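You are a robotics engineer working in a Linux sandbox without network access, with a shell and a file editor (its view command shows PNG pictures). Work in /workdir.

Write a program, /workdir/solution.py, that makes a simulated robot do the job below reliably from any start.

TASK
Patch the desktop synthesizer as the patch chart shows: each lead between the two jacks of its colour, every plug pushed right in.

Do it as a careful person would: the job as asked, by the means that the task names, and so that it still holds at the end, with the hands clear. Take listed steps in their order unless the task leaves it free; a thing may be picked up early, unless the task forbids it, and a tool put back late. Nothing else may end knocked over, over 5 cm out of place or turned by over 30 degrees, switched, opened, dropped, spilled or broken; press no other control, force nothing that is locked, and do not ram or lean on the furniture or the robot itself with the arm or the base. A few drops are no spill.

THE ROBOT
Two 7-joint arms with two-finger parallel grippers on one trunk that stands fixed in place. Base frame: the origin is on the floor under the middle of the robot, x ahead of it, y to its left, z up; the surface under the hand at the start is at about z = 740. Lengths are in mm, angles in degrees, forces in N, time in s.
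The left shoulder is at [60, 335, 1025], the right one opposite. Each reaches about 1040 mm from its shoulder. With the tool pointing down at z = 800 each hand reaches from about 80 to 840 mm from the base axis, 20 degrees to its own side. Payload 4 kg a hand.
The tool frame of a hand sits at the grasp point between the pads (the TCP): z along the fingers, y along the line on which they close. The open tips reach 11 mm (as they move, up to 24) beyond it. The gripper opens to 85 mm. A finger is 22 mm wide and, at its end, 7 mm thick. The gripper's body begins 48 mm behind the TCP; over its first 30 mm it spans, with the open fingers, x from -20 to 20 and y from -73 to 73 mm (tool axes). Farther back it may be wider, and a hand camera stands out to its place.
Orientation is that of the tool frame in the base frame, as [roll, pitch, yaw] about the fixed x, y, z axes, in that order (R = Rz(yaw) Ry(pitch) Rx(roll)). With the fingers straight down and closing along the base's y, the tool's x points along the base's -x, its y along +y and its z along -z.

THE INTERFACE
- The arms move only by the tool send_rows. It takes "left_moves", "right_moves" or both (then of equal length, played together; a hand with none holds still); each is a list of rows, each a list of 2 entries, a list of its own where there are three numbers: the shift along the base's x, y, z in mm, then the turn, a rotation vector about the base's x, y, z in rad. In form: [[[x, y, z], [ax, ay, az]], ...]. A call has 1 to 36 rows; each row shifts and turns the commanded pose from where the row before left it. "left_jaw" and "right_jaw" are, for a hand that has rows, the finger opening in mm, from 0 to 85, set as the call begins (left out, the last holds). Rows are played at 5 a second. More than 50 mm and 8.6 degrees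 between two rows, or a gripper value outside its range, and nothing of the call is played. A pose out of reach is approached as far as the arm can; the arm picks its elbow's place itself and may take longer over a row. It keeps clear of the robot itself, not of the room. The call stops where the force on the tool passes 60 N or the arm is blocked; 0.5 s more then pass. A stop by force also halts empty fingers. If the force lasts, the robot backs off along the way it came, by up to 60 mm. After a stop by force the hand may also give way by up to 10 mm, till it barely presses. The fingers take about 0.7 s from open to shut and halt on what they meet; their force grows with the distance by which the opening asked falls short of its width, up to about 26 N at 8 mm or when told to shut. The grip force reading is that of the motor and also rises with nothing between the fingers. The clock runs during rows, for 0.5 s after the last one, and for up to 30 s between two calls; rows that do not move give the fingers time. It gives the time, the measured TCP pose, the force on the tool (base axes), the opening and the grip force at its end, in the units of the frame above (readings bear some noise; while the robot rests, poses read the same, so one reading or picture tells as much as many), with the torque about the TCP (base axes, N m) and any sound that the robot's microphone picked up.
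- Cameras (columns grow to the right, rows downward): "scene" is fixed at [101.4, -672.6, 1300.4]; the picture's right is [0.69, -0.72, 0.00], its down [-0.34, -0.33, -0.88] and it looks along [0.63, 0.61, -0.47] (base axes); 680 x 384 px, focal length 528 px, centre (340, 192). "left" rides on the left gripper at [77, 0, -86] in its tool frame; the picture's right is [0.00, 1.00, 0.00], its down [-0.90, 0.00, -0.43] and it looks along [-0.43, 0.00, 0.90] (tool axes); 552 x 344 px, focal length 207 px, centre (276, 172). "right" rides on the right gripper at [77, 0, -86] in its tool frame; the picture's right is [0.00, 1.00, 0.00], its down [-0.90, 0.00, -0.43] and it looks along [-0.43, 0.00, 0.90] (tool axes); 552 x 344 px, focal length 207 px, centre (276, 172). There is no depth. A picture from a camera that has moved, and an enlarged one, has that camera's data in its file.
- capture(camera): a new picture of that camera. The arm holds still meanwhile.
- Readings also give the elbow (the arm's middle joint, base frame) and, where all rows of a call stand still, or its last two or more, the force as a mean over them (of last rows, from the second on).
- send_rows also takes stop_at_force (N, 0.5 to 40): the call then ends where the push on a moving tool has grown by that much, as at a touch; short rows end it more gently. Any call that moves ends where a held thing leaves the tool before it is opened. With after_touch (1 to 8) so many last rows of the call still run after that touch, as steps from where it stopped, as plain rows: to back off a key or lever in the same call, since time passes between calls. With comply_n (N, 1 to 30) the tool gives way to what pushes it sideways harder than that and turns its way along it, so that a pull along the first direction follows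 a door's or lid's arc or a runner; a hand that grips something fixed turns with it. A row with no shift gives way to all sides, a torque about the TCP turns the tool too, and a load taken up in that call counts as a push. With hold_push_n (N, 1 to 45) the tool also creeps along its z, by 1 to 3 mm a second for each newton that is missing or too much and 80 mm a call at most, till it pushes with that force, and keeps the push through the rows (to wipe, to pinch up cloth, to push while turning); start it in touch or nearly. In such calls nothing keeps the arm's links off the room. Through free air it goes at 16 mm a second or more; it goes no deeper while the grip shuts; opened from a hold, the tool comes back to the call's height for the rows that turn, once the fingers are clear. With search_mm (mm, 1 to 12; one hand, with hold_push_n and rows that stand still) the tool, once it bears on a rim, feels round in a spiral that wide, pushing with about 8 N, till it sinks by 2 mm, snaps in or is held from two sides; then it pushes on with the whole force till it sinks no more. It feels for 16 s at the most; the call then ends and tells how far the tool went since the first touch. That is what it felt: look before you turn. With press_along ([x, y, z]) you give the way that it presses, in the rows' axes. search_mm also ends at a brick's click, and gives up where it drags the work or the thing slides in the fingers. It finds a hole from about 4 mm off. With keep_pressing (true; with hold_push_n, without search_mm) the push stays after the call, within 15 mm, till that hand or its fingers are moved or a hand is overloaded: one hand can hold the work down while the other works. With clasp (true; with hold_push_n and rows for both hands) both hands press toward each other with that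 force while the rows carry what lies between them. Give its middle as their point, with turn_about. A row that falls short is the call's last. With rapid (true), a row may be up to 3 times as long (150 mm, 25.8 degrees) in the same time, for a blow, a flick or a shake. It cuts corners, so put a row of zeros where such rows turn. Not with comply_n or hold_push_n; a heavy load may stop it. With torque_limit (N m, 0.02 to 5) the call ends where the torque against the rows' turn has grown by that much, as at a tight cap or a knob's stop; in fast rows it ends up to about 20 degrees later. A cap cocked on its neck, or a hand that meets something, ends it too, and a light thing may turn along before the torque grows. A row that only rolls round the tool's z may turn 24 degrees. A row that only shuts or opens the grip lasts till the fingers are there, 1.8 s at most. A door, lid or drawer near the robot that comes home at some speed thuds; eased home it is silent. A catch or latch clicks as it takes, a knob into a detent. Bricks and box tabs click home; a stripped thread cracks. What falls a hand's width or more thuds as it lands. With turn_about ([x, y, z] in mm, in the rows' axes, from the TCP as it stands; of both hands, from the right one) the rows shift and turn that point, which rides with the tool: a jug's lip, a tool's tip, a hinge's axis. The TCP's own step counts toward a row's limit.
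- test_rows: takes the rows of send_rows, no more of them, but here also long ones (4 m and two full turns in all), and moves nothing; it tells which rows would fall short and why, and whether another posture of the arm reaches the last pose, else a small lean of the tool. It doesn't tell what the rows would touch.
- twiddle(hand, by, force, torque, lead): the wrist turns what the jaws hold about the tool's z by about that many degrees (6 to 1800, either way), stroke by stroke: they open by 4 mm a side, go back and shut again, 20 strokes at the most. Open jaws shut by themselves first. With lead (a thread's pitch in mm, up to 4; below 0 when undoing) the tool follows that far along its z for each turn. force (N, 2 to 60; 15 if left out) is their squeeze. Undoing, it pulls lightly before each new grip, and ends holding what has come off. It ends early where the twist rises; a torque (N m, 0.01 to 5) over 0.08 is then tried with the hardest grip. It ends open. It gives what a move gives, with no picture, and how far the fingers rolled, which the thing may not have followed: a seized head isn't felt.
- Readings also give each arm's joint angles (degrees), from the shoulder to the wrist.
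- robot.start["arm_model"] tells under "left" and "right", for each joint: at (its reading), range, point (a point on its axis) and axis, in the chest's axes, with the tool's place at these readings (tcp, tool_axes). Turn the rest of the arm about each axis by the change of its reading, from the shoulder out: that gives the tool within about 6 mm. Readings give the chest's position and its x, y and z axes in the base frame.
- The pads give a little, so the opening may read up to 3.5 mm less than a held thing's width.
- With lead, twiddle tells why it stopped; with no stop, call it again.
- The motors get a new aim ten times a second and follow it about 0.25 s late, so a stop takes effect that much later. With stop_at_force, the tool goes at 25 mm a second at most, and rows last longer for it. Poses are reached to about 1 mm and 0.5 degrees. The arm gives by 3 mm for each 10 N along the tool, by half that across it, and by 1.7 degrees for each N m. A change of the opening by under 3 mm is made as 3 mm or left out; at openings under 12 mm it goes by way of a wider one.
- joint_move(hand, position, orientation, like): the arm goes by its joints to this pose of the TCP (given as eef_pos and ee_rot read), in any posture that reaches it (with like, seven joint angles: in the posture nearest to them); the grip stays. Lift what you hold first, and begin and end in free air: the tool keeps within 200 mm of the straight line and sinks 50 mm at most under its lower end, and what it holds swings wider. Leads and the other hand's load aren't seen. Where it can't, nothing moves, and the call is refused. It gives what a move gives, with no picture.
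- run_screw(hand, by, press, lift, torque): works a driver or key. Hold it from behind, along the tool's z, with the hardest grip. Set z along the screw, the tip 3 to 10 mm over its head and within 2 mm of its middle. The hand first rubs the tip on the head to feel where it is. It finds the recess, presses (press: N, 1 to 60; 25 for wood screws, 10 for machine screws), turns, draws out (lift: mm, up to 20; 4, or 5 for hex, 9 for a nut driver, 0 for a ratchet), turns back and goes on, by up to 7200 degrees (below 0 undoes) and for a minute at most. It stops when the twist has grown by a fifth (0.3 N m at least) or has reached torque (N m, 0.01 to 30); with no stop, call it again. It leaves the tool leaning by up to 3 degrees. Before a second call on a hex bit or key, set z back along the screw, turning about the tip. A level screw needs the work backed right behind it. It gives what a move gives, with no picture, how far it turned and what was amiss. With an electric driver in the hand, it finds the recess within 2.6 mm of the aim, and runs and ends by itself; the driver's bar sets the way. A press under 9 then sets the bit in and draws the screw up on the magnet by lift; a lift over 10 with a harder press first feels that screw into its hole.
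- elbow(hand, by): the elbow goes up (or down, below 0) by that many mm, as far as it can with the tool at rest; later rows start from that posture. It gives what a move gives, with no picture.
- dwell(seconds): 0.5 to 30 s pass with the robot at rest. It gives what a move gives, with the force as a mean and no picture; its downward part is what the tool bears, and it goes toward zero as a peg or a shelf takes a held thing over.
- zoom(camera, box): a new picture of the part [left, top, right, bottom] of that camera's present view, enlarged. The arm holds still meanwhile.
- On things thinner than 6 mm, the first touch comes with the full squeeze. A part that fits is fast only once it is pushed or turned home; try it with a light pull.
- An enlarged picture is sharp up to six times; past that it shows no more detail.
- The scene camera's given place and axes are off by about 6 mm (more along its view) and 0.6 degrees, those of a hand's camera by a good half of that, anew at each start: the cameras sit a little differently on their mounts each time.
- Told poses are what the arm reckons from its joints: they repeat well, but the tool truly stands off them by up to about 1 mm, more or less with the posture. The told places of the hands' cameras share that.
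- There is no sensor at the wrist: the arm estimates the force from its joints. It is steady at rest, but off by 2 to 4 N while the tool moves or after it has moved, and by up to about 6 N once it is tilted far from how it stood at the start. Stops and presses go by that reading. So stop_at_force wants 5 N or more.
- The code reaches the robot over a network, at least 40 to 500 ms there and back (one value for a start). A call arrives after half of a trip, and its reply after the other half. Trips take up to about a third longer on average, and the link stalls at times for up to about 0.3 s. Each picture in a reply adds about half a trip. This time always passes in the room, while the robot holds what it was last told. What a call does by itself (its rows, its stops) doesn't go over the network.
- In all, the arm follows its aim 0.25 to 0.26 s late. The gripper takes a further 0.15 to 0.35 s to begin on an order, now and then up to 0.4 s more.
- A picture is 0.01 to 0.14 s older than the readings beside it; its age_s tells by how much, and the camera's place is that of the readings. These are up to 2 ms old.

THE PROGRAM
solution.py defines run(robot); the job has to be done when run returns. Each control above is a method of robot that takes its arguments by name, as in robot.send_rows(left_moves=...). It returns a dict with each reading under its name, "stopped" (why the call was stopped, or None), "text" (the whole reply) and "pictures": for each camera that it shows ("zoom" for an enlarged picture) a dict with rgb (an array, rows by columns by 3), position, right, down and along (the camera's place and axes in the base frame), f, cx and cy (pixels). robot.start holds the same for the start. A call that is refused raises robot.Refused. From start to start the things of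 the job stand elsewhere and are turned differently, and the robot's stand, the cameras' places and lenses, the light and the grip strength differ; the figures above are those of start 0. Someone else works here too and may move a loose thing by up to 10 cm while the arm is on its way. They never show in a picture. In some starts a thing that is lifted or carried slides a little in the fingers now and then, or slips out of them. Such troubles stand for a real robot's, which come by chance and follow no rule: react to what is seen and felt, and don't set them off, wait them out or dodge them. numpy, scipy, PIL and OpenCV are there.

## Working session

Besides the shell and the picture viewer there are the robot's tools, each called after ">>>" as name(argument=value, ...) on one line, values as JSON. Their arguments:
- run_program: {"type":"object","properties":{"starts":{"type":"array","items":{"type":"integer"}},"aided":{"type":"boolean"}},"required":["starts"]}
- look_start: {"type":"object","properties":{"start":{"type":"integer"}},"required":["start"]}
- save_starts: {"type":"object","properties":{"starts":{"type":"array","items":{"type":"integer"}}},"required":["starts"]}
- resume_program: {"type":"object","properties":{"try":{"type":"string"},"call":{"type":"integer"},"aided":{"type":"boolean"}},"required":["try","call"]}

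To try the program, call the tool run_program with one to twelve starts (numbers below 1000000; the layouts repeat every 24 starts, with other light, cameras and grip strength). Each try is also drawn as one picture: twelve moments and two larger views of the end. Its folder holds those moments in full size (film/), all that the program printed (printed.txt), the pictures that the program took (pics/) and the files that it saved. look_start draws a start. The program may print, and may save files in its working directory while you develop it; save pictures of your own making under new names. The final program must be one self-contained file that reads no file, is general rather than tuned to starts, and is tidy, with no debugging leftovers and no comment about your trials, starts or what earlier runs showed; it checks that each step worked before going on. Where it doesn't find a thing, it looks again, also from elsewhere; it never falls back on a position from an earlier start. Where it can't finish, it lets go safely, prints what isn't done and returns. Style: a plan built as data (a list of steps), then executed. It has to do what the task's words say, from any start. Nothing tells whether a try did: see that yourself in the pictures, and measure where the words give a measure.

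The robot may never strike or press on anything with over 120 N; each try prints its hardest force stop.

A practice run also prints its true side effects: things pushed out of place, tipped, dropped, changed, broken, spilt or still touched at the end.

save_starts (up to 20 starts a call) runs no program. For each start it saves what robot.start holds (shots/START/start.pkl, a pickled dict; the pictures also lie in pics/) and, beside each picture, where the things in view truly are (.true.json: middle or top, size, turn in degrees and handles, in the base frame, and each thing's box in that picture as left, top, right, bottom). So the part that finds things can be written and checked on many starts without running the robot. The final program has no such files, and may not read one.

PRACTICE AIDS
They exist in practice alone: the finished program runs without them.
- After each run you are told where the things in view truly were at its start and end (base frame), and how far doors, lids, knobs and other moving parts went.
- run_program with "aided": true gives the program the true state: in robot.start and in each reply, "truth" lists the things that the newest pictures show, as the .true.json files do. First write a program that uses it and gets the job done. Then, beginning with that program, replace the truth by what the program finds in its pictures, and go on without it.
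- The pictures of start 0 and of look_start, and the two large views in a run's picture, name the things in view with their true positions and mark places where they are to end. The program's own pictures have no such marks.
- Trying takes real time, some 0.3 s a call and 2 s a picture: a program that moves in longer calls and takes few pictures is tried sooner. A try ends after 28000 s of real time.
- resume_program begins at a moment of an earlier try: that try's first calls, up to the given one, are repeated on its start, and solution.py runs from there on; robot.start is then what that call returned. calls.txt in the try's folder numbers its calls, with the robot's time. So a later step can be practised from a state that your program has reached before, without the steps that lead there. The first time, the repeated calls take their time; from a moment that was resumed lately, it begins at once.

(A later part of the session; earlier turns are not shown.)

```bash
cd /workdir; for s in 135 126; do echo == $s; grep -E "^W|TW|W o" runs/045_start$s/log.txt | cut -c1-220 | head -70; done
```

```text
== 135
W start [0.4, 0.2, -1.4] [(547, 252, 760, 'gr', 179.0), (585, 253, 760, 'gr', 4.0), (638, -221, 760, 're', -177.0), (676, -220, 760, 're', 1.0), (699, 257, 760, 'bl', 179.0), (737, 258, 760, 'bl', 3.0), (775, 259, 760, '
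W off [0.5, 0.4, -0.4] [(547, 252, 760, 'gr', -180.0), (585, 253, 760, 'gr', 3.0), (638, -221, 760, 're', -176.0), (676, -220, 760, 're', 1.0), (699, 257, 760, 'bl', -179.0), (737, 258, 760, 'bl', 3.0), (775, 259, 760, '
W on [-2.5, -2.9, 21.2] [(547, 252, 760, 'gr', -180.0), (585, 253, 760, 'gr', 3.0), (638, -221, 760, 're', -176.0), (676, -220, 760, 're', 1.0), (699, 257, 760, 'bl', -179.0), (737, 258, 760, 'bl', 3.0), (775, 259, 760, 
W off [-0.3, 0.5, -0.7] [(547, 252, 760, 'gr', -180.0), (585, 253, 760, 'gr', 3.0), (638, -221, 760, 're', -176.0), (676, -220, 760, 're', 1.0), (699, 257, 760, 'bl', -179.0), (737, 258, 760, 'bl', 3.0), (775, 259, 760, 
W on [-0.7, 0.1, 20.3] [(547, 252, 760, 'gr', -179.0), (585, 253, 760, 'gr', 3.0), (638, -221, 760, 're', -176.0), (676, -220, 760, 're', 1.0), (699, 257, 760, 'bl', -179.0), (737, 258, 760, 'bl', 2.0), (775, 259, 760, '
W off [0.6, 0.3, -0.9] [(547, 252, 760, 'gr', -179.0), (585, 253, 760, 'gr', 3.0), (638, -221, 760, 're', -176.0), (676, -220, 760, 're', 1.0), (699, 257, 760, 'bl', -179.0), (737, 258, 760, 'bl', 2.0), (775, 259, 760, '
W on [-1.8, -0.5, 21.2] [(547, 252, 760, 'gr', -179.0), (585, 253, 760, 'gr', 3.0), (638, -221, 760, 're', -176.0), (676, -220, 760, 're', 1.0), (699, 257, 760, 'bl', -179.0), (737, 258, 760, 'bl', 2.0), (775, 259, 760, 
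W off [-1.2, 0.6, -1.8] [(547, 252, 760, 'gr', -179.0), (585, 253, 760, 'gr', 3.0), (638, -221, 760, 're', -176.0), (676, -220, 760, 're', 1.0), (699, 257, 760, 'bl', -179.0), (737, 258, 760, 'bl', 2.0), (775, 259, 760, 
W on [-1.8, -0.3, 20.6] [(547, 252, 760, 'gr', -179.0), (585, 253, 760, 'gr', 3.0), (638, -221, 760, 're', -176.0), (676, -220, 760, 're', 1.0), (699, 257, 760, 'bl', -179.0), (737, 258, 760, 'bl', 2.0), (775, 259, 760, 
W off [0.7, 0.3, -0.7] [(547, 252, 760, 'gr', -179.0), (585, 253, 760, 'gr', 3.0), (638, -221, 760, 're', -176.0), (676, -220, 760, 're', 1.0), (699, 257, 760, 'bl', -179.0), (737, 258, 760, 'bl', 2.0), (775, 259, 760, '
W on [-0.8, -2.0, 21.4] [(547, 252, 760, 'gr', -179.0), (585, 253, 760, 'gr', 3.0), (638, -221, 760, 're', -175.0), (676, -220, 760, 're', 1.0), (699, 257, 760, 'bl', -179.0), (737, 258, 760, 'bl', 2.0), (775, 259, 760, 
W off [0.3, 0.8, -0.8] [(547, 252, 760, 'gr', -179.0), (585, 253, 760, 'gr', 3.0), (638, -221, 760, 're', -175.0), (676, -220, 760, 're', 1.0), (699, 257, 760, 'bl', -179.0), (737, 258, 760, 'bl', 2.0), (775, 259, 760, '
W on [-0.9, -0.9, 20.9] [(547, 252, 760, 'gr', -179.0), (585, 253, 760, 'gr', 3.0), (638, -221, 760, 're', -175.0), (676, -220, 760, 're', 1.0), (699, 257, 760, 'bl', -179.0), (737, 258, 760, 'bl', 2.0), (775, 259, 760, 
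W off [0.7, -0.5, 0.0] [(547, 252, 760, 'gr', -179.0), (585, 253, 760, 'gr', 3.0), (638, -221, 760, 're', -175.0), (676, -220, 760, 're', 1.0), (699, 257, 760, 'bl', -179.0), (737, 258, 760, 'bl', 2.0), (775, 259, 760, '
W on [-1.5, -1.0, 21.7] [(547, 252, 760, 'gr', -179.0), (585, 253, 760, 'gr', 3.0), (638, -221, 760, 're', -175.0), (676, -220, 760, 're', 1.0), (699, 257, 760, 'bl', -179.0), (737, 258, 760, 'bl', 2.0), (775, 259, 760, 
W off [0.4, 1.1, -1.1] [(547, 252, 760, 'gr', -179.0), (585, 253, 760, 'gr', 3.0), (638, -221, 760, 're', -175.0), (676, -220, 760, 're', 1.0), (699, 257, 760, 'bl', -179.0), (737, 258, 760, 'bl', 2.0), (775, 259, 760, '
W on [-1.0, -0.6, 21.4] [(547, 252, 760, 'gr', -179.0), (585, 253, 760, 'gr', 3.0), (638, -221, 760, 're', -175.0), (676, -220, 760, 're', 1.0), (699, 257, 760, 'bl', -179.0), (737, 258, 760, 'bl', 2.0), (775, 259, 760, 
W off [0.1, -0.9, -1.3] [(547, 252, 760, 'gr', -179.0), (585, 253, 760, 'gr', 3.0), (638, -221, 760, 're', -175.0), (676, -220, 760, 're', 1.0), (699, 257, 760, 'bl', -179.0), (737, 258, 760, 'bl', 2.0), (775, 259, 760, 
W on [-0.8, -0.4, 20.7] [(547, 252, 760, 'gr', -179.0), (585, 253, 760, 'gr', 3.0), (638, -221, 760, 're', -175.0), (676, -220, 760, 're', 1.0), (699, 257, 760, 'bl', -179.0), (737, 258, 760, 'bl', 2.0), (775, 259, 760, 
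W off [-0.1, -0.8, -0.6] [(547, 252, 760, 'gr', -179.0), (585, 253, 760, 'gr', 3.0), (638, -221, 760, 're', -176.0), (676, -220, 760, 're', 1.0), (699, 257, 760, 'bl', -179.0), (737, 258, 760, 'bl', 2.0), (775, 259, 760,
W on [-1.4, -0.7, 21.7] [(547, 252, 760, 'gr', -179.0), (585, 253, 760, 'gr', 3.0), (638, -221, 760, 're', -176.0), (676, -220, 760, 're', 1.0), (699, 257, 760, 'bl', -179.0), (737, 258, 760, 'bl', 2.0), (775, 259, 760, 
W off [0.7, -1.3, -1.2] [(547, 252, 760, 'gr', -179.0), (585, 253, 760, 'gr', 3.0), (638, -221, 760, 're', -176.0), (676, -220, 760, 're', 1.0), (699, 257, 760, 'bl', -179.0), (737, 258, 760, 'bl', 2.0), (775, 259, 760, 
W on [-2.4, -2.5, 22.4] [(547, 252, 760, 'gr', -179.0), (585, 253, 760, 'gr', 3.0), (638, -221, 760, 're', -175.0), (676, -220, 760, 're', 1.0), (699, 257, 760, 'bl', -180.0), (737, 258, 760, 'bl', 2.0), (775, 259, 760, 
W off [-0.1, -0.1, -1.0] [(547, 252, 760, 'gr', -179.0), (585, 253, 760, 'gr', 3.0), (638, -221, 760, 're', -176.0), (676, -220, 760, 're', 1.0), (699, 257, 760, 'bl', -180.0), (737, 258, 760, 'bl', 2.0), (775, 259, 760,
W on [-1.5, -1.6, 22.8] [(547, 252, 760, 'gr', -179.0), (585, 253, 760, 'gr', 3.0), (638, -221, 760, 're', -176.0), (676, -220, 760, 're', 1.0), (699, 257, 760, 'bl', -180.0), (737, 258, 760, 'bl', 2.0), (775, 259, 760, 
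W off [0.1, -0.7, 0.1] [(547, 252, 760, 'gr', -179.0), (585, 253, 760, 'gr', 3.0), (638, -221, 760, 're', -176.0), (676, -220, 760, 're', 1.0), (699, 257, 760, 'bl', -180.0), (737, 258, 760, 'bl', 2.0), (775, 259, 760, '
W on [-1.2, -0.2, 23.6] [(547, 252, 760, 'gr', -179.0), (585, 253, 760, 'gr', 3.0), (638, -221, 760, 're', -176.0), (676, -220, 760, 're', 1.0), (699, 257, 760, 'bl', -180.0), (737, 258, 760, 'bl', 2.0), (775, 259, 760, 
W off [0.0, -0.4, 0.0] [(547, 252, 760, 'gr', -179.0), (585, 253, 760, 'gr', 3.0), (638, -221, 760, 're', -176.0), (676, -220, 760, 're', 1.0), (699, 257, 760, 'bl', -179.0), (737, 258, 760, 'bl', 2.0), (775, 259, 760, '
W on [-2.2, -3.2, 22.8] [(547, 252, 760, 'gr', -179.0), (585, 253, 760, 'gr', 3.0), (638, -221, 760, 're', -176.0), (676, -220, 760, 're', 1.0), (699, 257, 760, 'bl', -180.0), (737, 258, 760, 'bl', 2.0), (775, 259, 760, 
W off [-0.5, 0.0, -0.7] [(547, 252, 760, 'gr', -179.0), (585, 253, 760, 'gr', 3.0), (638, -221, 760, 're', -176.0), (676, -220, 760, 're', 1.0), (699, 257, 760, 'bl', -180.0), (737, 258, 760, 'bl', 2.0), (775, 259, 760, 
W on [-3.9, -3.1, 23.8] [(547, 252, 760, 'gr', -179.0), (585, 253, 760, 'gr', 3.0), (638, -221, 760, 're', -176.0), (676, -220, 760, 're', 1.0), (699, 257, 760, 'bl', -180.0), (737, 258, 760, 'bl', 2.0), (775, 259, 760, 
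W off [0.2, -1.0, 0.0] [(547, 252, 760, 'gr', -179.0), (585, 253, 760, 'gr', 3.0), (638, -221, 760, 're', -176.0), (676, -220, 760, 're', 1.0), (699, 257, 760, 'bl', -180.0), (737, 258, 760, 'bl', 2.0), (775, 259, 760, '
W on [-2.9, -3.7, 24.4] [(547, 252, 760, 'gr', -179.0), (585, 253, 760, 'gr', 3.0), (638, -221, 760, 're', -176.0), (676, -220, 760, 're', 1.0), (699, 257, 760, 'bl', -180.0), (737, 258, 760, 'bl', 2.0), (775, 259, 760, 
W off [1.0, -0.5, -0.1] [(547, 252, 760, 'gr', -179.0), (585, 253, 760, 'gr', 3.0), (638, -221, 760, 're', -176.0), (676, -220, 760, 're', 1.0), (699, 257, 760, 'bl', -180.0), (737, 258, 760, 'bl', 2.0), (775, 259, 760, 
W on [-2.1, -3.3, 23.7] [(547, 252, 760, 'gr', -179.0), (585, 253, 760, 'gr', 3.0), (638, -221, 760, 're', -176.0), (676, -220, 760, 're', 1.0), (699, 257, 760, 'bl', -180.0), (737, 258, 760, 'bl', 2.0), (775, 259, 760, 
W off [1.3, 0.3, -0.2] [(547, 252, 760, 'gr', -179.0), (585, 253, 760, 'gr', 3.0), (638, -221, 760, 're', -177.0), (676, -220, 760, 're', 1.0), (699, 257, 760, 'bl', -180.0), (737, 258, 760, 'bl', 2.0), (775, 259, 760, '
W on [-1.5, -2.4, 24.4] [(547, 252, 760, 'gr', -179.0), (585, 253, 760, 'gr', 3.0), (638, -221, 760, 're', -177.0), (676, -220, 760, 're', 1.0), (699, 257, 760, 'bl', -180.0), (737, 258, 760, 'bl', 2.0), (775, 259, 760, 
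W off [2.4, -0.1, 1.7] [(547, 252, 760, 'gr', -179.0), (585, 253, 760, 'gr', 3.0), (638, -221, 760, 're', -177.0), (676, -220, 760, 're', 1.0), (699, 257, 760, 'bl', -179.0), (737, 258, 760, 'bl', 2.0), (775, 259, 760, '
W on [0.7, -0.6, 24.9] [(547, 252, 760, 'gr', -179.0), (585, 253, 760, 'gr', 4.0), (638, -221, 760, 're', -177.0), (676, -220, 760, 're', 1.0), (699, 257, 760, 'bl', -179.0), (737, 258, 760, 'bl', 3.0), (775, 259, 760, '
W off [0.7, 0.1, 2.1] [(547, 252, 760, 'gr', -179.0), (585, 253, 760, 'gr', 4.0), (638, -221, 760, 're', -177.0), (676, -220, 760, 're', 1.0), (699, 257, 760, 'bl', -179.0), (737, 258, 760, 'bl', 3.0), (775, 259, 760, 'o
W on [-2.0, -3.4, 26.7] [(547, 252, 760, 'gr', -179.0), (585, 253, 760, 'gr', 5.0), (638, -221, 760, 're', -177.0), (676, -220, 760, 're', 1.0), (699, 257, 760, 'bl', -179.0), (737, 258, 760, 'bl', 3.0), (775, 259, 760, 
W off [-0.6, -0.6, 1.6] [(547, 252, 760, 'gr', -179.0), (585, 253, 760, 'gr', 6.0), (638, -221, 760, 're', -177.0), (676, -220, 760, 're', 1.0), (699, 257, 760, 'bl', -179.0), (737, 258, 760, 'bl', 3.0), (775, 259, 760, 
W on [-2.5, -3.5, 26.4] [(419, 296, 7, 'gr', 40.0), (526, 363, 6, 'gr', -151.0), (638, -221, 760, 're', -177.0), (676, -220, 760, 're', 1.0), (720, 262, 761, 'bl', 96.0), (790, -217, 760, 'ye', -177.0), (795, 281, 760, '
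W off [-0.3, -2.4, 2.5] [(392, 219, 6, 'gr', 86.0), (605, 377, 6, 'gr', 173.0), (638, -221, 760, 're', -177.0), (676, -220, 760, 're', 1.0), (694, 263, 761, 'bl', 18.0), (790, -217, 760, 'ye', -177.0), (827, -216, 760, '
W on [-2.7, -3.3, 26.2] [(392, 219, 6, 'gr', 86.0), (550, 474, 746, 'bl', -71.0), (605, 377, 6, 'gr', 173.0), (638, -221, 760, 're', -177.0), (676, -220, 760, 're', 1.0), (790, -217, 760, 'ye', -177.0), (827, -216, 760, 
W off [-1.0, -2.0, 1.8] [(392, 219, 6, 'gr', 86.0), (555, 477, 746, 'bl', -84.0), (605, 377, 6, 'gr', 173.0), (638, -221, 760, 're', -177.0), (676, -220, 760, 're', 1.0), (790, -217, 760, 'ye', -177.0), (827, -216, 760, 
W on [-2.4, -4.3, 26.2] [(392, 219, 6, 'gr', 86.0), (554, 461, 746, 'bl', -74.0), (605, 377, 6, 'gr', 173.0), (638, -221, 760, 're', -177.0), (676, -220, 760, 're', 1.0), (790, -217, 760, 'ye', -177.0), (827, -216, 760, 
W off [0.2, 0.3, 3.0] [(392, 219, 6, 'gr', 86.0), (548, 476, 746, 'bl', -81.0), (605, 377, 6, 'gr', 173.0), (638, -221, 760, 're', -177.0), (676, -220, 760, 're', 1.0), (790, -217, 760, 'ye', -177.0), (827, -216, 760, 'y
W on [-2.7, -2.9, 27.0] [(392, 219, 6, 'gr', 86.0), (552, 470, 747, 'bl', -87.0), (605, 377, 6, 'gr', 173.0), (638, -221, 760, 're', -177.0), (676, -220, 760, 're', 1.0), (790, -217, 760, 'ye', -177.0), (827, -216, 760, 
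== 126
W start [2.5, 0.1, 0.4] [(561, 312, 760, 'gr', 178.0), (599, 312, 760, 'gr', 3.0), (641, -163, 760, 're', -178.0), (679, -163, 760, 're', 0.0), (713, 313, 760, 'bl', 178.0), (751, 314, 760, 'bl', 2.0), (789, 314, 760, 'o
W off [1.6, -0.8, -0.4] [(561, 312, 760, 'gr', 179.0), (599, 312, 760, 'gr', 1.0), (641, -163, 760, 're', -178.0), (679, -163, 760, 're', 0.0), (713, 313, 760, 'bl', 180.0), (751, 314, 760, 'bl', 1.0), (789, 314, 760, 'o
W on [0.0, -2.4, 24.9] [(561, 312, 760, 'gr', 179.0), (599, 312, 760, 'gr', 1.0), (641, -163, 760, 're', -178.0), (679, -163, 760, 're', 0.0), (713, 313, 760, 'bl', 180.0), (751, 314, 760, 'bl', 1.0), (789, 314, 760, 'or
W off [2.2, -1.3, 1.3] [(561, 312, 760, 'gr', 179.0), (599, 312, 760, 'gr', 1.0), (641, -163, 760, 're', -178.0), (679, -163, 760, 're', 0.0), (713, 313, 760, 'bl', 180.0), (751, 314, 760, 'bl', 1.0), (789, 314, 760, 'or
W on [0.0, -2.2, 27.6] [(561, 312, 760, 'gr', 179.0), (599, 312, 760, 'gr', 1.0), (641, -163, 760, 're', -178.0), (679, -163, 760, 're', 0.0), (713, 313, 760, 'bl', 180.0), (751, 314, 760, 'bl', 1.0), (789, 314, 760, 'or
W off [2.2, -0.6, 0.2] [(561, 312, 760, 'gr', 179.0), (599, 312, 760, 'gr', 1.0), (641, -163, 760, 're', -178.0), (679, -163, 760, 're', 0.0), (713, 313, 760, 'bl', 180.0), (751, 314, 760, 'bl', 1.0), (789, 314, 760, 'or
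W on [-0.3, -2.3, 26.9] [(561, 312, 760, 'gr', 178.0), (599, 312, 760, 'gr', 1.0), (641, -163, 760, 're', -177.0), (679, -163, 760, 're', 0.0), (713, 313, 760, 'bl', 180.0), (751, 314, 760, 'bl', 1.0), (789, 314, 760, 'o
W off [2.7, -0.3, -1.1] [(561, 312, 760, 'gr', 178.0), (599, 312, 760, 'gr', 1.0), (641, -163, 760, 're', -177.0), (679, -163, 760, 're', 0.0), (713, 313, 760, 'bl', 180.0), (751, 314, 760, 'bl', 1.0), (789, 314, 760, 'o
W on [-1.0, -2.3, 24.5] [(561, 312, 760, 'gr', 178.0), (599, 312, 760, 'gr', 1.0), (641, -163, 760, 're', -177.0), (679, -163, 760, 're', 0.0), (713, 313, 760, 'bl', 179.0), (751, 314, 760, 'bl', 1.0), (789, 314, 760, 'o
W off [1.1, 1.4, -2.7] [(561, 312, 760, 'gr', 178.0), (599, 312, 760, 'gr', 1.0), (641, -163, 760, 're', -177.0), (679, -163, 760, 're', 0.0), (713, 313, 760, 'bl', 179.0), (751, 314, 760, 'bl', 1.0), (789, 314, 760, 'or
W on [-1.7, -2.4, 25.3] [(561, 312, 760, 'gr', 178.0), (599, 312, 760, 'gr', 1.0), (641, -163, 760, 're', -177.0), (679, -163, 760, 're', 0.0), (713, 313, 760, 'bl', 179.0), (751, 314, 760, 'bl', 1.0), (789, 314, 760, 'o
W off [1.1, -0.1, -0.8] [(561, 312, 760, 'gr', 178.0), (599, 312, 760, 'gr', 1.0), (641, -163, 760, 're', -177.0), (679, -163, 760, 're', 0.0), (713, 313, 760, 'bl', 179.0), (751, 314, 760, 'bl', 1.0), (789, 314, 760, 'o
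W on [-1.9, -3.1, 26.0] [(561, 312, 760, 'gr', 178.0), (599, 312, 760, 'gr', 1.0), (641, -163, 760, 're', -177.0), (679, -163, 760, 're', 0.0), (713, 313, 760, 'bl', 179.0), (751, 314, 760, 'bl', 1.0), (789, 314, 760, 'o
W off [1.3, 0.7, -0.6] [(561, 312, 760, 'gr', 177.0), (599, 312, 760, 'gr', 1.0), (641, -163, 760, 're', -177.0), (679, -163, 760, 're', 0.0), (713, 313, 760, 'bl', 179.0), (751, 314, 760, 'bl', 1.0), (789, 314, 760, 'or
W on [-0.3, -1.0, 26.4] [(561, 312, 760, 'gr', 177.0), (599, 312, 760, 'gr', 1.0), (641, -163, 760, 're', -177.0), (679, -163, 760, 're', 0.0), (713, 313, 760, 'bl', 179.0), (751, 314, 760, 'bl', 1.0), (789, 314, 760, 'o
W off [1.7, 0.0, -0.4] [(561, 312, 760, 'gr', 177.0), (599, 312, 760, 'gr', 1.0), (641, -163, 760, 're', -177.0), (679, -163, 760, 're', 0.0), (713, 313, 760, 'bl', 179.0), (751, 314, 760, 'bl', 1.0), (789, 314, 760, 'or
W on [-1.7, -2.5, 28.0] [(561, 312, 760, 'gr', 177.0), (599, 312, 760, 'gr', 1.0), (641, -163, 760, 're', -176.0), (679, -163, 760, 're', 0.0), (713, 313, 760, 'bl', 179.0), (751, 314, 760, 'bl', 1.0), (789, 314, 760, 'o
W off [1.3, 0.2, -1.1] [(561, 312, 760, 'gr', 177.0), (599, 312, 760, 'gr', 1.0), (641, -163, 760, 're', -177.0), (679, -163, 760, 're', 0.0), (713, 313, 760, 'bl', 179.0), (751, 314, 760, 'bl', 1.0), (789, 314, 760, 'or
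W on [-1.5, -0.7, 27.9] [(561, 312, 760, 'gr', 177.0), (599, 312, 760, 'gr', 1.0), (641, -163, 760, 're', -176.0), (679, -163, 760, 're', 0.0), (713, 313, 760, 'bl', 179.0), (751, 314, 760, 'bl', 1.0), (789, 314, 760, 'o
W off [2.2, 1.2, 0.3] [(561, 312, 760, 'gr', 176.0), (599, 312, 760, 'gr', 1.0), (641, -163, 760, 're', -177.0), (679, -163, 760, 're', 0.0), (713, 313, 760, 'bl', 179.0), (751, 314, 760, 'bl', 1.0), (789, 314, 760, 'or'
W on [-1.0, 0.0, 27.9] [(561, 312, 760, 'gr', 176.0), (599, 312, 760, 'gr', 1.0), (641, -163, 760, 're', -177.0), (679, -163, 760, 're', 0.0), (713, 313, 760, 'bl', 179.0), (751, 314, 760, 'bl', 1.0), (789, 314, 760, 'or
W off [0.0, 2.4, 0.3] [(561, 312, 760, 'gr', 176.0), (599, 312, 760, 'gr', 1.0), (641, -163, 760, 're', -177.0), (679, -163, 760, 're', 0.0), (713, 313, 760, 'bl', 179.0), (751, 314, 760, 'bl', 1.0), (789, 314, 760, 'or'
W on [-2.8, -1.3, 28.8] [(561, 312, 760, 'gr', 176.0), (599, 312, 760, 'gr', 1.0), (641, -163, 760, 're', -177.0), (679, -163, 760, 're', 0.0), (713, 313, 760, 'bl', 179.0), (751, 314, 760, 'bl', 1.0), (789, 314, 760, 'o
W off [-0.4, 2.5, 1.3] [(561, 312, 760, 'gr', 176.0), (599, 312, 760, 'gr', 1.0), (641, -163, 760, 're', -177.0), (679, -163, 760, 're', 0.0), (713, 313, 760, 'bl', 179.0), (751, 314, 760, 'bl', 1.0), (789, 314, 760, 'or
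W on [-3.1, -0.5, 29.1] [(561, 312, 760, 'gr', 176.0), (599, 312, 760, 'gr', 1.0), (641, -163, 760, 're', -177.0), (679, -163, 760, 're', 0.0), (713, 313, 760, 'bl', 179.0), (751, 314, 760, 'bl', 1.0), (789, 314, 760, 'o
W off [0.4, 0.8, 1.3] [(561, 312, 760, 'gr', 177.0), (599, 312, 760, 'gr', 1.0), (641, -163, 760, 're', -177.0), (679, -163, 760, 're', 0.0), (713, 313, 760, 'bl', 179.0), (751, 314, 760, 'bl', 1.0), (789, 314, 760, 'or'
W on [-2.1, -2.4, 29.5] [(561, 312, 760, 'gr', 178.0), (599, 312, 760, 'gr', 1.0), (641, -163, 760, 're', -178.0), (679, -163, 760, 're', 0.0), (713, 313, 760, 'bl', 179.0), (751, 314, 760, 'bl', 1.0), (789, 314, 760, 'o
W off [-0.3, -0.7, 0.5] [(561, 312, 760, 'gr', 178.0), (599, 312, 760, 'gr', 1.0), (641, -163, 760, 're', -179.0), (679, -163, 760, 're', 0.0), (713, 313, 760, 'bl', 178.0), (751, 314, 760, 'bl', 1.0), (789, 314, 760, 'o
W on [-1.8, -2.6, 29.1] [(561, 312, 760, 'gr', 178.0), (599, 312, 760, 'gr', 1.0), (641, -163, 760, 're', -179.0), (679, -163, 760, 're', 0.0), (713, 313, 760, 'bl', 179.0), (751, 314, 760, 'bl', 1.0), (789, 314, 760, 'o
W off [1.4, -0.2, 0.3] [(561, 312, 760, 'gr', 178.0), (599, 312, 760, 'gr', 1.0), (641, -163, 760, 're', -179.0), (679, -163, 760, 're', 0.0), (713, 313, 760, 'bl', 179.0), (751, 314, 760, 'bl', 1.0), (789, 314, 760, 'or
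W on [-2.7, -2.3, 27.7] [(561, 312, 760, 'gr', 178.0), (599, 312, 760, 'gr', 1.0), (641, -163, 760, 're', -179.0), (679, -163, 760, 're', 0.0), (713, 313, 760, 'bl', 179.0), (751, 314, 760, 'bl', 1.0), (789, 314, 760, 'o
W off [1.7, 0.9, 0.1] [(561, 312, 760, 'gr', 178.0), (599, 312, 760, 'gr', 1.0), (641, -163, 760, 're', -179.0), (679, -163, 760, 're', 0.0), (713, 313, 760, 'bl', 179.0), (751, 314, 760, 'bl', 1.0), (789, 314, 760, 'or'
W on [-1.4, -2.1, 28.2] [(561, 312, 760, 'gr', 178.0), (599, 312, 760, 'gr', 1.0), (641, -163, 760, 're', -179.0), (679, -163, 760, 're', 0.0), (713, 313, 760, 'bl', 179.0), (751, 314, 760, 'bl', 1.0), (789, 314, 760, 'o
W off [3.1, 0.9, -1.1] [(561, 312, 760, 'gr', 178.0), (599, 312, 760, 'gr', 1.0), (641, -163, 760, 're', -179.0), (679, -163, 760, 're', 0.0), (713, 313, 760, 'bl', 179.0), (751, 314, 760, 'bl', 1.0), (789, 314, 760, 'or
W on [-1.7, -3.2, 28.7] [(561, 312, 760, 'gr', 179.0), (599, 312, 760, 'gr', 1.0), (641, -163, 760, 're', -179.0), (679, -163, 760, 're', 0.0), (713, 313, 760, 'bl', 179.0), (751, 314, 760, 'bl', 1.0), (789, 314, 760, 'o
W off [2.1, 0.1, -0.4] [(561, 312, 760, 'gr', 179.0), (599, 312, 760, 'gr', 1.0), (641, -163, 760, 're', -179.0), (679, -163, 760, 're', 0.0), (713, 313, 760, 'bl', 179.0), (751, 314, 760, 'bl', 1.0), (789, 314, 760, 'or
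W on [-2.6, -3.7, 29.5] [(561, 312, 760, 'gr', 179.0), (599, 312, 760, 'gr', 1.0), (641, -163, 760, 're', -179.0), (679, -163, 760, 're', -1.0), (713, 313, 760, 'bl', 179.0), (751, 314, 760, 'bl', 1.0), (789, 314, 760, '
W off [1.6, 0.8, -0.5] [(561, 312, 760, 'gr', 179.0), (599, 312, 760, 'gr', 1.0), (641, -163, 760, 're', -179.0), (679, -163, 760, 're', -1.0), (713, 313, 760, 'bl', 179.0), (751, 314, 760, 'bl', 1.0), (789, 314, 760, 'o
W on [-3.1, -2.9, 29.1] [(561, 312, 760, 'gr', 179.0), (599, 312, 760, 'gr', 1.0), (641, -163, 760, 're', -178.0), (679, -163, 760, 're', -1.0), (713, 313, 760, 'bl', 179.0), (751, 314, 760, 'bl', 1.0), (789, 314, 760, '
W off [2.2, 0.7, -1.4] [(561, 312, 760, 'gr', 179.0), (599, 312, 760, 'gr', 1.0), (641, -163, 760, 're', -178.0), (679, -163, 760, 're', -1.0), (713, 313, 760, 'bl', 180.0), (751, 314, 760, 'bl', 1.0), (789, 314, 760, 'o
W on [-2.7, -3.6, 28.6] [(561, 312, 760, 'gr', 179.0), (599, 312, 760, 'gr', 1.0), (641, -163, 760, 're', -178.0), (679, -163, 760, 're', -1.0), (713, 313, 760, 'bl', 180.0), (751, 314, 760, 'bl', 1.0), (789, 314, 760, '
W off [2.0, 0.6, -1.3] [(561, 312, 760, 'gr', 179.0), (599, 312, 760, 'gr', 1.0), (641, -163, 760, 're', -178.0), (679, -163, 760, 're', -1.0), (713, 313, 760, 'bl', 180.0), (751, 314, 760, 'bl', 1.0), (789, 314, 760, 'o
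W on [-0.8, -2.3, 28.0] [(561, 312, 760, 'gr', 179.0), (599, 312, 760, 'gr', 1.0), (641, -163, 760, 're', -178.0), (679, -163, 760, 're', -1.0), (713, 313, 760, 'bl', 180.0), (751, 314, 760, 'bl', 1.0), (789, 314, 760, '
W off [1.9, 2.5, 1.7] [(561, 312, 760, 'gr', 179.0), (599, 312, 760, 'gr', 1.0), (641, -163, 760, 're', -178.0), (679, -163, 760, 're', -1.0), (713, 313, 760, 'bl', 180.0), (751, 314, 760, 'bl', 1.0), (789, 314, 760, 'or
W on [-3.1, -1.5, 30.9] [(561, 312, 760, 'gr', 178.0), (599, 312, 760, 'gr', 1.0), (641, -163, 760, 're', -178.0), (679, -163, 760, 're', -1.0), (713, 313, 760, 'bl', 180.0), (751, 314, 760, 'bl', 1.0), (789, 314, 760, '
W off [1.1, 1.4, 1.6] [(561, 312, 760, 'gr', 179.0), (599, 312, 760, 'gr', 1.0), (641, -163, 760, 're', -177.0), (679, -163, 760, 're', -1.0), (713, 313, 760, 'bl', 180.0), (751, 314, 760, 'bl', 1.0), (789, 314, 760, 'or
W on [-3.8, -2.3, 31.5] [(561, 312, 760, 'gr', 178.0), (599, 312, 760, 'gr', 1.0), (641, -163, 760, 're', -177.0), (679, -163, 760, 're', -1.0), (713, 313, 760, 'bl', 180.0), (751, 314, 760, 'bl', 1.0), (789, 314, 760, '
W off [-0.5, 0.0, 2.9] [(561, 312, 760, 'gr', 178.0), (599, 312, 760, 'gr', 1.0), (641, -163, 760, 're', -177.0), (679, -163, 760, 're', -1.0), (713, 313, 760, 'bl', 180.0), (751, 314, 760, 'bl', 1.0), (789, 314, 760, 'o
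W on [-3.2, -2.6, 31.7] [(561, 312, 760, 'gr', 178.0), (599, 312, 760, 'gr', 1.0), (641, -163, 760, 're', -176.0), (679, -163, 760, 're', -1.0), (713, 313, 760, 'bl', 180.0), (751, 314, 760, 'bl', 1.0), (789, 314, 760, '
W off [-2.1, 0.4, 3.4] [(561, 312, 760, 'gr', 178.0), (599, 312, 760, 'gr', 1.0), (641, -163, 760, 're', -175.0), (679, -163, 760, 're', -1.0), (713, 313, 760, 'bl', 180.0), (751, 314, 760, 'bl', 1.0), (789, 314, 760, 'o
W on [-6.8, -3.3, 33.6] [(561, 312, 760, 'gr', 178.0), (599, 312, 760, 'gr', 1.0), (641, -163, 760, 're', -171.0), (679, -163, 760, 're', -1.0), (713, 313, 760, 'bl', 180.0), (751, 314, 760, 'bl', 1.0), (789, 314, 760, '
W off [-2.1, -0.1, 3.5] [(561, 312, 760, 'gr', 178.0), (599, 312, 760, 'gr', 1.0), (641, -163, 760, 're', -163.0), (679, -163, 760, 're', -1.0), (713, 313, 760, 'bl', 180.0), (751, 314, 760, 'bl', 1.0), (789, 314, 760, '
W on [-7.6, -3.8, 33.9] [(561, 312, 760, 'gr', 177.0), (599, 312, 760, 'gr', 1.0), (641, -163, 760, 're', -17.0), (679, -163, 760, 're', -1.0), (713, 313, 760, 'bl', 179.0), (751, 314, 760, 'bl', 1.0), (789, 314, 760, 'o
W off [-3.0, 0.1, 5.4] [(561, 312, 760, 'gr', 177.0), (599, 312, 760, 'gr', 1.0), (658, -176, 761, 're', -166.0), (670, -171, 760, 're', 174.0), (713, 313, 760, 'bl', 179.0), (751, 314, 760, 'bl', 1.0), (777, -184, 760, 
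W on [-6.9, -4.8, 35.7] [(561, 312, 760, 'gr', 176.0), (599, 312, 760, 'gr', 1.0), (682, -197, 761, 're', 173.0), (700, -196, 760, 're', -13.0), (713, 313, 760, 'bl', 179.0), (751, 314, 760, 'bl', 1.0), (789, 314, 760, '
W off [-0.8, -0.8, 5.3] [(561, 312, 760, 'gr', 176.0), (599, 312, 760, 'gr', 1.0), (673, -215, 760, 're', -168.0), (690, -212, 760, 're', -32.0), (713, 313, 760, 'bl', 179.0), (751, 314, 760, 'bl', 1.0), (789, 314, 760, 
W on [-4.5, -3.8, 34.6] [(561, 312, 760, 'gr', 176.0), (599, 312, 760, 'gr', 1.0), (705, -218, 760, 're', 176.0), (713, 313, 760, 'bl', 179.0), (725, -219, 760, 're', 160.0), (751, 314, 760, 'bl', 1.0), (789, 314, 760, '
W off [0.3, -0.6, 6.5] [(561, 312, 760, 'gr', 176.0), (599, 312, 760, 'gr', 1.0), (713, 313, 760, 'bl', 179.0), (721, -237, 760, 're', 164.0), (733, -244, 760, 're', 173.0), (751, 314, 760, 'bl', 1.0), (789, 314, 760, 'o
W on [-3.7, -4.7, 35.4] [(561, 312, 760, 'gr', 175.0), (599, 312, 760, 'gr', 1.0), (713, 313, 760, 'bl', 179.0), (734, -265, 761, 're', 156.0), (747, -269, 760, 're', -25.0), (751, 314, 760, 'bl', 1.0), (789, 314, 760, '
W off [1.8, -1.7, 6.4] [(561, 312, 760, 'gr', 176.0), (599, 312, 760, 'gr', 1.0), (693, -255, 760, 're', -29.0), (713, 313, 760, 'bl', 179.0), (722, -262, 760, 're', -30.0), (751, 314, 760, 'bl', 1.0), (789, 314, 760, 'o
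W on [-3.1, -5.2, 36.2] [(561, 312, 760, 'gr', 176.0), (599, 312, 760, 'gr', 1.0), (713, 313, 760, 'bl', 179.0), (724, -270, 760, 're', 154.0), (737, -272, 762, 're', 169.0), (751, 314, 760, 'bl', 1.0), (789, 314, 760, '
W off [2.7, -1.1, 4.7] [(561, 312, 760, 'gr', 176.0), (599, 312, 760, 'gr', 1.0), (695, -257, 761, 're', 167.0), (708, -256, 761, 're', 175.0), (713, 313, 760, 'bl', 179.0), (751, 314, 760, 'bl', 1.0), (789, 314, 760, 'o
W on [-2.0, -5.0, 34.6] [(561, 312, 760, 'gr', 176.0), (599, 312, 760, 'gr', 1.0), (713, -256, 761, 're', 167.0), (713, 313, 760, 'bl', 179.0), (730, -263, 761, 're', -33.0), (751, 314, 760, 'bl', 1.0), (789, 314, 760, '
```

```bash
cd /workdir; ls runs/045_start126 runs/045_start126/film; tail -5 runs/045_start126/printed.txt | cut -c1-400; for s in 135 126 102 124 133 132 146; do echo == $s; grep -E "^W o" runs/045_start$s/log.txt | sed -E 's/^W (on|off) \[([^]]*)\].*/\1 \2/' | awk '{printf "%s%s ", ($1=="on"?"":"/"), $4}' | cut -c1-900; echo; done
```

```text
runs/045_start126:
calls.txt
film
film.png
log.txt
pics
printed.txt
solution.py
states.pkl
views.pkl

runs/045_start126/film:
00_0s.png
01_26s.png
02_43s.png
03_64s.png
04_85s.png
05_106s.png
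06_129s.png
07_164s.png
08_206s.png
09_259s.png
10_306s.png
11_360s.png
== 135
/-0.4 21.2 /-0.7 20.3 /-0.9 21.2 /-1.8 20.6 /-0.7 21.4 /-0.8 20.9 /0.0 21.7 /-1.1 21.4 /-1.3 20.7 /-0.6 21.7 /-1.2 22.4 /-1.0 22.8 /0.1 23.6 /0.0 22.8 /-0.7 23.8 /0.0 24.4 /-0.1 23.7 /-0.2 24.4 /1.7 24.9 /2.1 26.7 /1.6 26.4 /2.5 26.2 /1.8 26.2 /3.0 27.0 

== 126
/-0.4 24.9 /1.3 27.6 /0.2 26.9 /-1.1 24.5 /-2.7 25.3 /-0.8 26.0 /-0.6 26.4 /-0.4 28.0 /-1.1 27.9 /0.3 27.9 /0.3 28.8 /1.3 29.1 /1.3 29.5 /0.5 29.1 /0.3 27.7 /0.1 28.2 /-1.1 28.7 /-0.4 29.5 /-0.5 29.1 /-1.4 28.6 /-1.3 28.0 /1.7 30.9 /1.6 31.5 /2.9 31.7 /3.4 33.6 /3.5 33.9 /5.4 35.7 /5.3 34.6 /6.5 35.4 /6.4 36.2 /4.7 34.6 

== 102
/0.0 35.7 /1.7 35.8 /0.3 36.6 /0.4 36.4 /0.9 37.0 /0.0 35.9 /0.2 35.4 /-0.1 37.3 /0.5 35.6 /-0.3 36.9 /-0.7 38.0 /0.7 36.4 /0.4 38.1 /0.1 39.1 /-0.3 37.5 /-0.1 38.2 /0.2 38.5 /-0.2 37.1 /0.8 39.5 /0.9 39.9 /1.0 40.8 /2.9 40.7 /4.7 41.6 /4.1 41.9 /4.4 42.5 /4.3 43.0 /5.5 43.3 /3.3 41.5 /3.3 41.9 /3.8 42.2 /4.3 42.4 /5.5 43.1 /5.9 43.8 /4.7 41.7 /4.3 43.1 /3.8 43.0 /4.8 42.6 /4.7 43.0 /4.7 42.5 /6.3 44.6 /6.1 45.1 /7.0 44.4 /6.0 46.1 /7.8 44.8 /7.5 46.0 /8.1 46.2 /8.6 46.8 /8.5 46.4 /7.6 45.7 /8.7 47.3 /8.3 46.6 /7.6 46.3 /7.0 46.1 /6.9 44.8 

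== 124
/-1.6 30.4 /-1.5 31.1 /-1.3 30.6 /-0.3 31.7 /-0.3 31.4 /-0.8 31.3 /-1.2 30.0 /-0.9 30.5 /-0.4 32.3 /-0.4 32.0 /-0.6 31.5 /-0.6 30.2 /-1.1 30.2 /-1.1 31.0 /-0.7 30.6 /-0.9 31.6 /-0.9 30.8 /-1.0 31.2 /-1.4 30.9 /-1.4 30.7 /-0.3 31.6 /-0.9 30.8 /-1.6 29.7 /-0.6 30.0 /-1.0 29.7 /-0.8 29.9 /-0.9 30.6 /-0.4 31.3 /-0.1 31.8 /-0.1 32.1 /-1.2 29.7 /-1.3 30.4 /-1.7 29.9 /-1.9 28.7 /-2.1 29.5 /0.5 31.8 /-0.1 31.7 /0.1 32.1 /0.5 32.1 /-0.7 31.5 /-1.2 31.4 /-1.7 29.9 /-1.2 30.9 /-0.6 31.8 /-0.4 31.3 /-1.3 29.7 /-1.1 30.4 /-0.7 29.5 /-1.3 30.8 /-0.8 31.1 /-0.7 31.2 /-1.3 30.6 /-2.0 29.3 /-0.9 29.8 /-1.8 29.5 /-2.0 30.1 /-1.1 31.1 /-1.1 30.9 /-1.0 30.8 /-1.4 31.5 /-1.0 30.6 /-1.2 30.7 /-1.5 30.7 /-0.4 31.7 

== 133
/-0.5 14.1 /-0.2 13.7 /0.2 14.1 /-1.8 12.8 /-0.6 16.9 /0.0 18.2 /0.1 17.4 /-1.6 17.1 /-1.3 14.4 /-0.7 13.8 /-0.8 13.2 /-0.1 14.9 /-0.3 19.6 /-0.2 18.4 /-0.7 17.9 /-0.9 18.4 /-0.8 14.7 /-0.1 16.5 /0.4 15.8 /-1.0 14.8 /-0.6 18.0 /-1.7 18.2 /-0.3 19.8 /0.2 19.0 /-1.3 16.4 /0.0 16.1 /0.2 17.9 /0.5 16.4 /-0.3 19.8 /0.0 19.8 /0.3 21.0 /-1.0 21.2 /-0.4 16.4 /0.2 17.8 /0.2 15.9 /0.0 17.4 /0.6 21.6 /0.6 21.7 /-1.3 20.7 /0.1 21.9 /1.2 18.2 /1.2 17.9 /0.0 17.3 

== 132
/-0.1 14.2 /-0.2 14.0 /0.0 13.6 /-0.8 13.2 /-0.8 15.4 /-1.3 15.7 /-0.6 16.5 /-0.2 16.0 /-0.6 15.1 /-0.1 16.0 /0.2 15.6 /0.5 15.6 /0.0 18.2 /0.7 18.4 /0.5 17.5 /0.5 18.6 /0.6 15.6 /0.6 16.5 /0.0 14.3 /-0.6 14.8 /-0.5 17.7 /-0.1 18.4 /-0.5 17.5 /-0.6 17.9 /-0.6 15.4 /-1.5 14.6 /-1.3 15.3 /-0.7 15.2 /-0.7 17.8 /-0.8 17.9 /-0.5 18.5 /0.0 19.4 /0.1 16.2 /-0.7 16.4 /-0.6 16.5 /0.0 16.0 /-0.1 19.7 /-0.7 18.0 /-0.6 18.5 /0.0 19.6 /-0.6 15.6 /0.2 16.0 

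== 146
/-2.2 10.2 /-3.4 10.1 /-2.4 10.6 /-3.4 8.7 /-2.7 11.4 /-2.1 10.7 /-3.1 13.1 /-1.8 10.8 /-1.1 10.6 /-3.3 9.8 /-3.1 8.6 /-3.5 9.9 /-1.3 11.9 /-2.6 11.9 /-3.1 10.6 /-2.8 13.1 /-1.5 10.3 /-1.8 8.8 /-2.1 9.4 /-2.5 9.6 /-3.0 10.3 /-1.7 12.3 /-1.4 12.5 /-4.2 9.0 /-2.4 7.9 /-1.9 8.6 /-2.6 10.2 /-2.9 8.6 /-2.2 11.7 /-2.8 12.0 /-2.9 11.9 /-2.1 10.2 /-2.8 6.8 /-1.9 9.6 /-2.0 9.3 /-3.3 11.0 /-2.8 11.1 /-4.2 12.1 /-2.6 8.4 /-1.2 11.8 /-2.9 11.5 /-1.9 11.6 /-2.8 10.2 /-1.6 9.1 
```

```bash
cd /workdir; cat s2_arms.py; cat s0_dev.py
```

```text
# ---------------------------------------------------------------- the arms

SIDE = {'left': 1, 'right': -1}
OTHER = {'left': 'right', 'right': 'left'}
SHOULDER = {hand: np.array([60., 335. * side, 1025.]) for hand, side in SIDE.items()}
POSTURE = [-10, 35, -50, 95, 45, 55, 130]
WRIST_BEHIND_TCP, LONGEST_REACH = 309.5, 712.0
CAMERA = np.array([77., 0., -86.])
CAMERA_AXES = np.array([[0, -.903, -.429], [1, 0, 0], [0, -.429, .903]])
STILL = [[0, 0, 0], [0, 0, 0]]

# A plug is held aslant of the fingers, so that its cable clears the palm and its pin the fingertips.
SLANT = 35.0
PIN_WAY = np.array([np.sin(np.radians(SLANT)), 0, np.cos(np.radians(SLANT))])
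BESIDE_PIN = np.array([PIN_WAY[2], 0, -PIN_WAY[0]])
FINGER_CORNER = np.array([-11., 0., 24.])

# A plug in the tool's axes, and whether it can be plugged in from that grip.
Grip = namedtuple('Grip', 'centre axis handy')
UPRIGHT = Grip(22 * PIN_WAY - 11.5 * BESIDE_PIN, PIN_WAY, True)

# An opening that frees a plug and lets no cable in beside it.
LOOSE = 17


class Trouble(Exception):
    """A step did not work out."""


def tool_axes(z, x):
    z = unit(z)
    x = unit(x - z * (x @ z))
    return np.stack([x, np.cross(z, x), z], 1)


def leaning(azimuth, lean=SLANT):
    """Fingers down, leaning so that they point toward the azimuth, the camera underneath."""
    lean = np.radians(lean)
    return tool_axes(heading(azimuth) * np.sin(lean) - UP * np.cos(lean), -UP)


def scooping(azimuth, dip=SLANT):
    """Fingers toward the azimuth and dipping by so much, the camera on top."""
    dip = np.radians(dip)
    return tool_axes(heading(azimuth) * np.cos(dip) - UP * np.sin(dip), UP)


def between(first, second, share):
    """Axes part of the way from one to the other: the fingers swing straight while the tool rolls about them."""
    swing = Rotation.align_vectors([second[:, 2]], [first[:, 2]])[0]
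    roll = Rotation.from_matrix(first.T @ swing.as_matrix().T @ second)
    swing, roll = (Rotation.from_rotvec(share * turn.as_rotvec()).as_matrix() for turn in (swing, roll))
    return swing @ first @ roll


def stretch(hand, position, axes):
    """Distance from the shoulder to the wrist at this pose of the tool."""
    return np.linalg.norm(position - WRIST_BEHIND_TCP * axes[:, 2] - SHOULDER[hand])


def within_reach(hand, position, axes):
    """The pose, drawn level toward the shoulder as far as the arm's reach asks."""
    arm = position - WRIST_BEHIND_TCP * axes[:, 2] - SHOULDER[hand]
    level, room = arm * [1, 1, 0], np.sqrt(max(LONGEST_REACH ** 2 - arm[2] ** 2, 0))
    return position - max(0, np.linalg.norm(level) - room) * unit(level), axes


class Arms:
    """Moves the hands and takes their pictures."""

    def __init__(self, robot):
        self.robot, self.reading = robot, robot.start
        self.error = {hand: np.zeros(9) for hand in SIDE}
        self.lens = robot.start['pictures']
        self.snapped = False

    def pose(self, hand):
        return (self.reading[hand + '_eef_pos'] + self.error[hand][6:],
                Rotation.from_euler('xyz', self.reading[hand + '_ee_rot'], degrees=True).as_matrix())

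    def width(self, hand):
        return self.reading[hand + '_width']

    def send(self, rows, jaws=None, **options):
        options.update({hand + '_moves': moves for hand, moves in rows.items()})
        options.update({hand + '_jaw': width for hand, width in (jaws or {}).items()})
        self.reading = self.robot.send_rows(**options)
        self.snapped = self.heard('snap') or self.snapped
        report(self.reading, rows)  #dev
        if self.heard('pop'): say('POP')  #dev
        if self.heard('thud'): say('THUD')  #dev

    def grip(self, hand, width):
        self.send({hand: [STILL]}, {hand: width})

    def shift(self, hand, steps):
        self.send({hand: [[step.tolist(), [0, 0, 0]] for step in steps]})

    def wait(self, seconds):
        self.reading = self.robot.dwell(seconds=seconds)

    def rows_through(self, ways, speed, easing, turning=8.3):
        """Rows that take the hands through their poses together, averaged over so many rows."""
        ways = {hand: [self.pose(hand), *way] for hand, way in ways.items()}
        places = {hand: np.array([p for p, _ in way], float) for hand, way in ways.items()}
        turns = {hand: Rotation.from_matrix([axes for _, axes in way]) for hand, way in ways.items()}
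        legs = [np.linalg.norm(np.diff(p, axis=0), axis=1) / speed for p in places.values()]
        legs += [np.degrees((r[1:] * r[:-1].inv()).magnitude()) / turning for r in turns.values()]
        knots = np.r_[0, np.cumsum(np.max(legs, 0) + 1e-6)]
        times = np.pad(np.linspace(0, knots[-1], int(np.ceil(knots[-1])) + 1), easing - 1, 'edge')
        windows = np.lib.stride_tricks.sliding_window_view(times, easing)
        rows = {}
        for hand in ways:
            shifts = np.diff([np.interp(windows, knots, p).mean(1) for p in places[hand].T]).T
            axes = Rotation.concatenate([Slerp(knots, turns[hand])(window).mean() for window in windows])
            rows[hand] = np.stack([shifts, (axes[1:] * axes[:-1].inv()).as_rotvec()], 1).tolist()
        return rows

    def move(self, ways, speed=48., easing=3, jaws=None, **options):
        """Takes each hand through its list of (position, axes); tells whether all arrived."""
        rows = self.rows_through(ways, speed, easing)
        for first in range(0, len(next(iter(rows.values()))), 36):
            self.send({hand: moves[first:first + 36] for hand, moves in rows.items()}, jaws, **options)
            if self.reading['stopped']:
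                return False
        return all(self.is_at(hand, *way[-1]) for hand, way in ways.items())

    def can_reach(self, hand, way):
        rows = self.rows_through({hand: way}, 150, 1, 25)[hand][:36]
        return 'fall short' not in self.robot.test_rows(**{hand + '_moves': rows})['text']

    def heard(self, sound):
        return any(line.startswith('heard') and sound in line for line in self.reading['text'].splitlines())

    def is_wound_up(self, hand):
        return np.abs(np.subtract(self.reading[hand + '_joint angles'], POSTURE)).max() > 100

    def is_at(self, hand, position, axes):
        here, turned = self.pose(hand)
        return np.linalg.norm(here - position) < 4 and Rotation.from_matrix(turned @ axes.T).magnitude() < 0.05

    def unwind(self, hand, position, axes):
        """Goes to a pose in free air by the joints, into the usual posture."""
        try:
            self.reading = self.robot.joint_move(
                hand=hand, position=list(map(float, position)), like=POSTURE,
                orientation=Rotation.from_matrix(axes).as_euler('xyz', degrees=True).tolist())
            report(self.reading, [hand], 'unwind')  #dev
        except self.robot.Refused:
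            note('unwind refused')  #dev
            self.move({hand: [(position, axes)]})

    def look(self, hand, point=None, size=None):
        """A picture from a hand: the whole view, or enlarged to so many mm about a point."""
        if point is None:
            reply = self.robot.capture(camera=hand)
            picture = reply['pictures'][hand]
        else:
            position, axes = self.pose(hand)
            lens = self.lens[hand]
            middle = np.array([lens['cx'], lens['cy']])
            q = ((point - position) @ axes - CAMERA) @ CAMERA_AXES
            depth = max(q[2], 1.)
            half = middle * np.clip(lens['f'] * size / depth / 2 / middle[1], 1 / 6, 1)
            pixel = np.clip(middle + lens['f'] * q[:2] / depth, half, 2 * middle - half)
            reply = self.robot.zoom(camera=hand, box=[int(v) for v in (*(pixel - half), *(pixel + half))])
            picture = reply['pictures']['zoom']
        keep(picture, hand, self, reply)  #dev
        return View(picture, hand, self.pose(hand), self.error[hand])




import pickle, time, builtins
np.set_printoptions(precision=2, suppress=True, linewidth=250)
_LOG = open('log.txt', 'w', buffering=1); _T0 = time.time(); _PICS = []; _SAY = []; _STEP = ['']
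def note(*a):
    if a and isinstance(a[0], str) and a[0] == '=====': _STEP[0] = ' '.join(map(str, a[1:]))
    builtins.print(*a, file=_LOG)
def say(*a, end=''): _SAY.append(' '.join(map(str, a))); note('SAY', *a)
def report(r, hands, tag=''):
    extra = [l for l in r['text'].split('\n') if l and not l.startswith(('left_', 'right_', 'time', 'chest', 'left joints', 'right joints'))]
    for h in hands:
        note(' ', tag, 't', r['time'], 'R', round(time.time() - _T0, 1), h[0], r[h + '_eef_pos'], r[h + '_ee_rot'], 'F', r[h + '_force'], 'w', r[h + '_width'], 'q', [round(q) for q in r[h + '_joint angles']])
    if r['stopped'] or extra: note('   !!', r['stopped'], extra)
def keep(picture, hand, arms, reply):
    meta = {k: v for k, v in picture.items() if k != 'rgb'}
    _PICS.append(dict(pic=meta, png=cv2.imencode('.png', picture['rgb'])[1], hand=hand, mount=arms.error[hand].copy(), step=_STEP[0],
                      poses={h: arms.pose(h) for h in SIDE}, widths={h: arms.width(h) for h in SIDE}, truth=reply.get('truth'), time=reply.get('time')))
    with open('views.pkl', 'ab') as f: pickle.dump(_PICS.pop(), f)
    keep.truth = reply.get('truth')
    keep.n = getattr(keep, 'n', -1) + 1
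    note('  pic', keep.n, hand, 'real', round(time.time() - _T0))
def finish():
    note('SUMMARY', ' '.join(_SAY), 'real', round(time.time() - _T0))

RESUME = None
class Counted:
    def __init__(self, robot): self._r = robot; self.n = 0; self.start = robot.start; self.Refused = robot.Refused
    def __getattr__(self, name):
        f = getattr(self._r, name)
        def call(**k):
            self.n += 1
            return f(**k)
        return call
def checkpoint(job, plan):
    if time.time() - _T0 > 4200: finish(); raise RuntimeError('dev time limit')
    note('=====', *plan[0]); note('call', job.arms.robot.n)
    state = {k: v for k, v in job.__dict__.items() if k != 'arms'}
    def plain(x):
        if isinstance(x, (Plug, Grip)): return (type(x).__name__, *x)
        if isinstance(x, Counter): return x
        if isinstance(x, dict): return {k: plain(v) for k, v in x.items()}
        if isinstance(x, list): return [plain(v) for v in x]
        return x
    lens = {h: {k: l[k] for k in ('f', 'cx', 'cy')} for h, l in job.arms.lens.items()}
    with open('states.pkl', 'ab') as f: pickle.dump((job.arms.robot.n, plain(state), job.arms.error, lens, plan), f)
def resumed(job):
    if not RESUME: return None
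    def back(x):
        if isinstance(x, tuple) and x and isinstance(x[0], str) and x[0] in ('Plug', 'Grip'): return globals()[x[0]](*x[1:])
        if isinstance(x, Counter): return x
        if isinstance(x, dict): return {k: back(v) for k, v in x.items()}
        if isinstance(x, list): return [back(v) for v in x]
        return x
    with open(f'/workdir/runs/{RESUME[0]}/states.pkl', 'rb') as f:
        while True:
            n, state, mount, lens, plan = pickle.load(f)
            if n == RESUME[1]: break
    job.__dict__.update(back(state)); job.arms.error = mount; job.arms.lens = lens; job.arms.robot.n = n
    job.arms.wait(0.5)
    return plan
def twitch(job):
    if 'truth' not in job.arms.robot.start or not job.lying: return
    now = [t for t in job.arms.robot.capture(camera='scene')['truth'] if 'plug' in t['name'] and t['name'].split()[0] in job.lying]
    for t in now:
        old = [o for o in getattr(twitch, 'was', []) if o['name'] == t['name'] and np.linalg.norm(np.subtract(o['centre'], t['centre'])) < 19]
        if old:
            d, a = np.linalg.norm(np.subtract(old[0]['centre'], t['centre'])), abs((old[0]['yaw'] - t['yaw'] + 180) % 360 - 180)
            if d > 1.8 or a > 3: say(f"TW({t['name'][:2]} {d:.0f} {a:.0f})")
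    twitch.was = now
```

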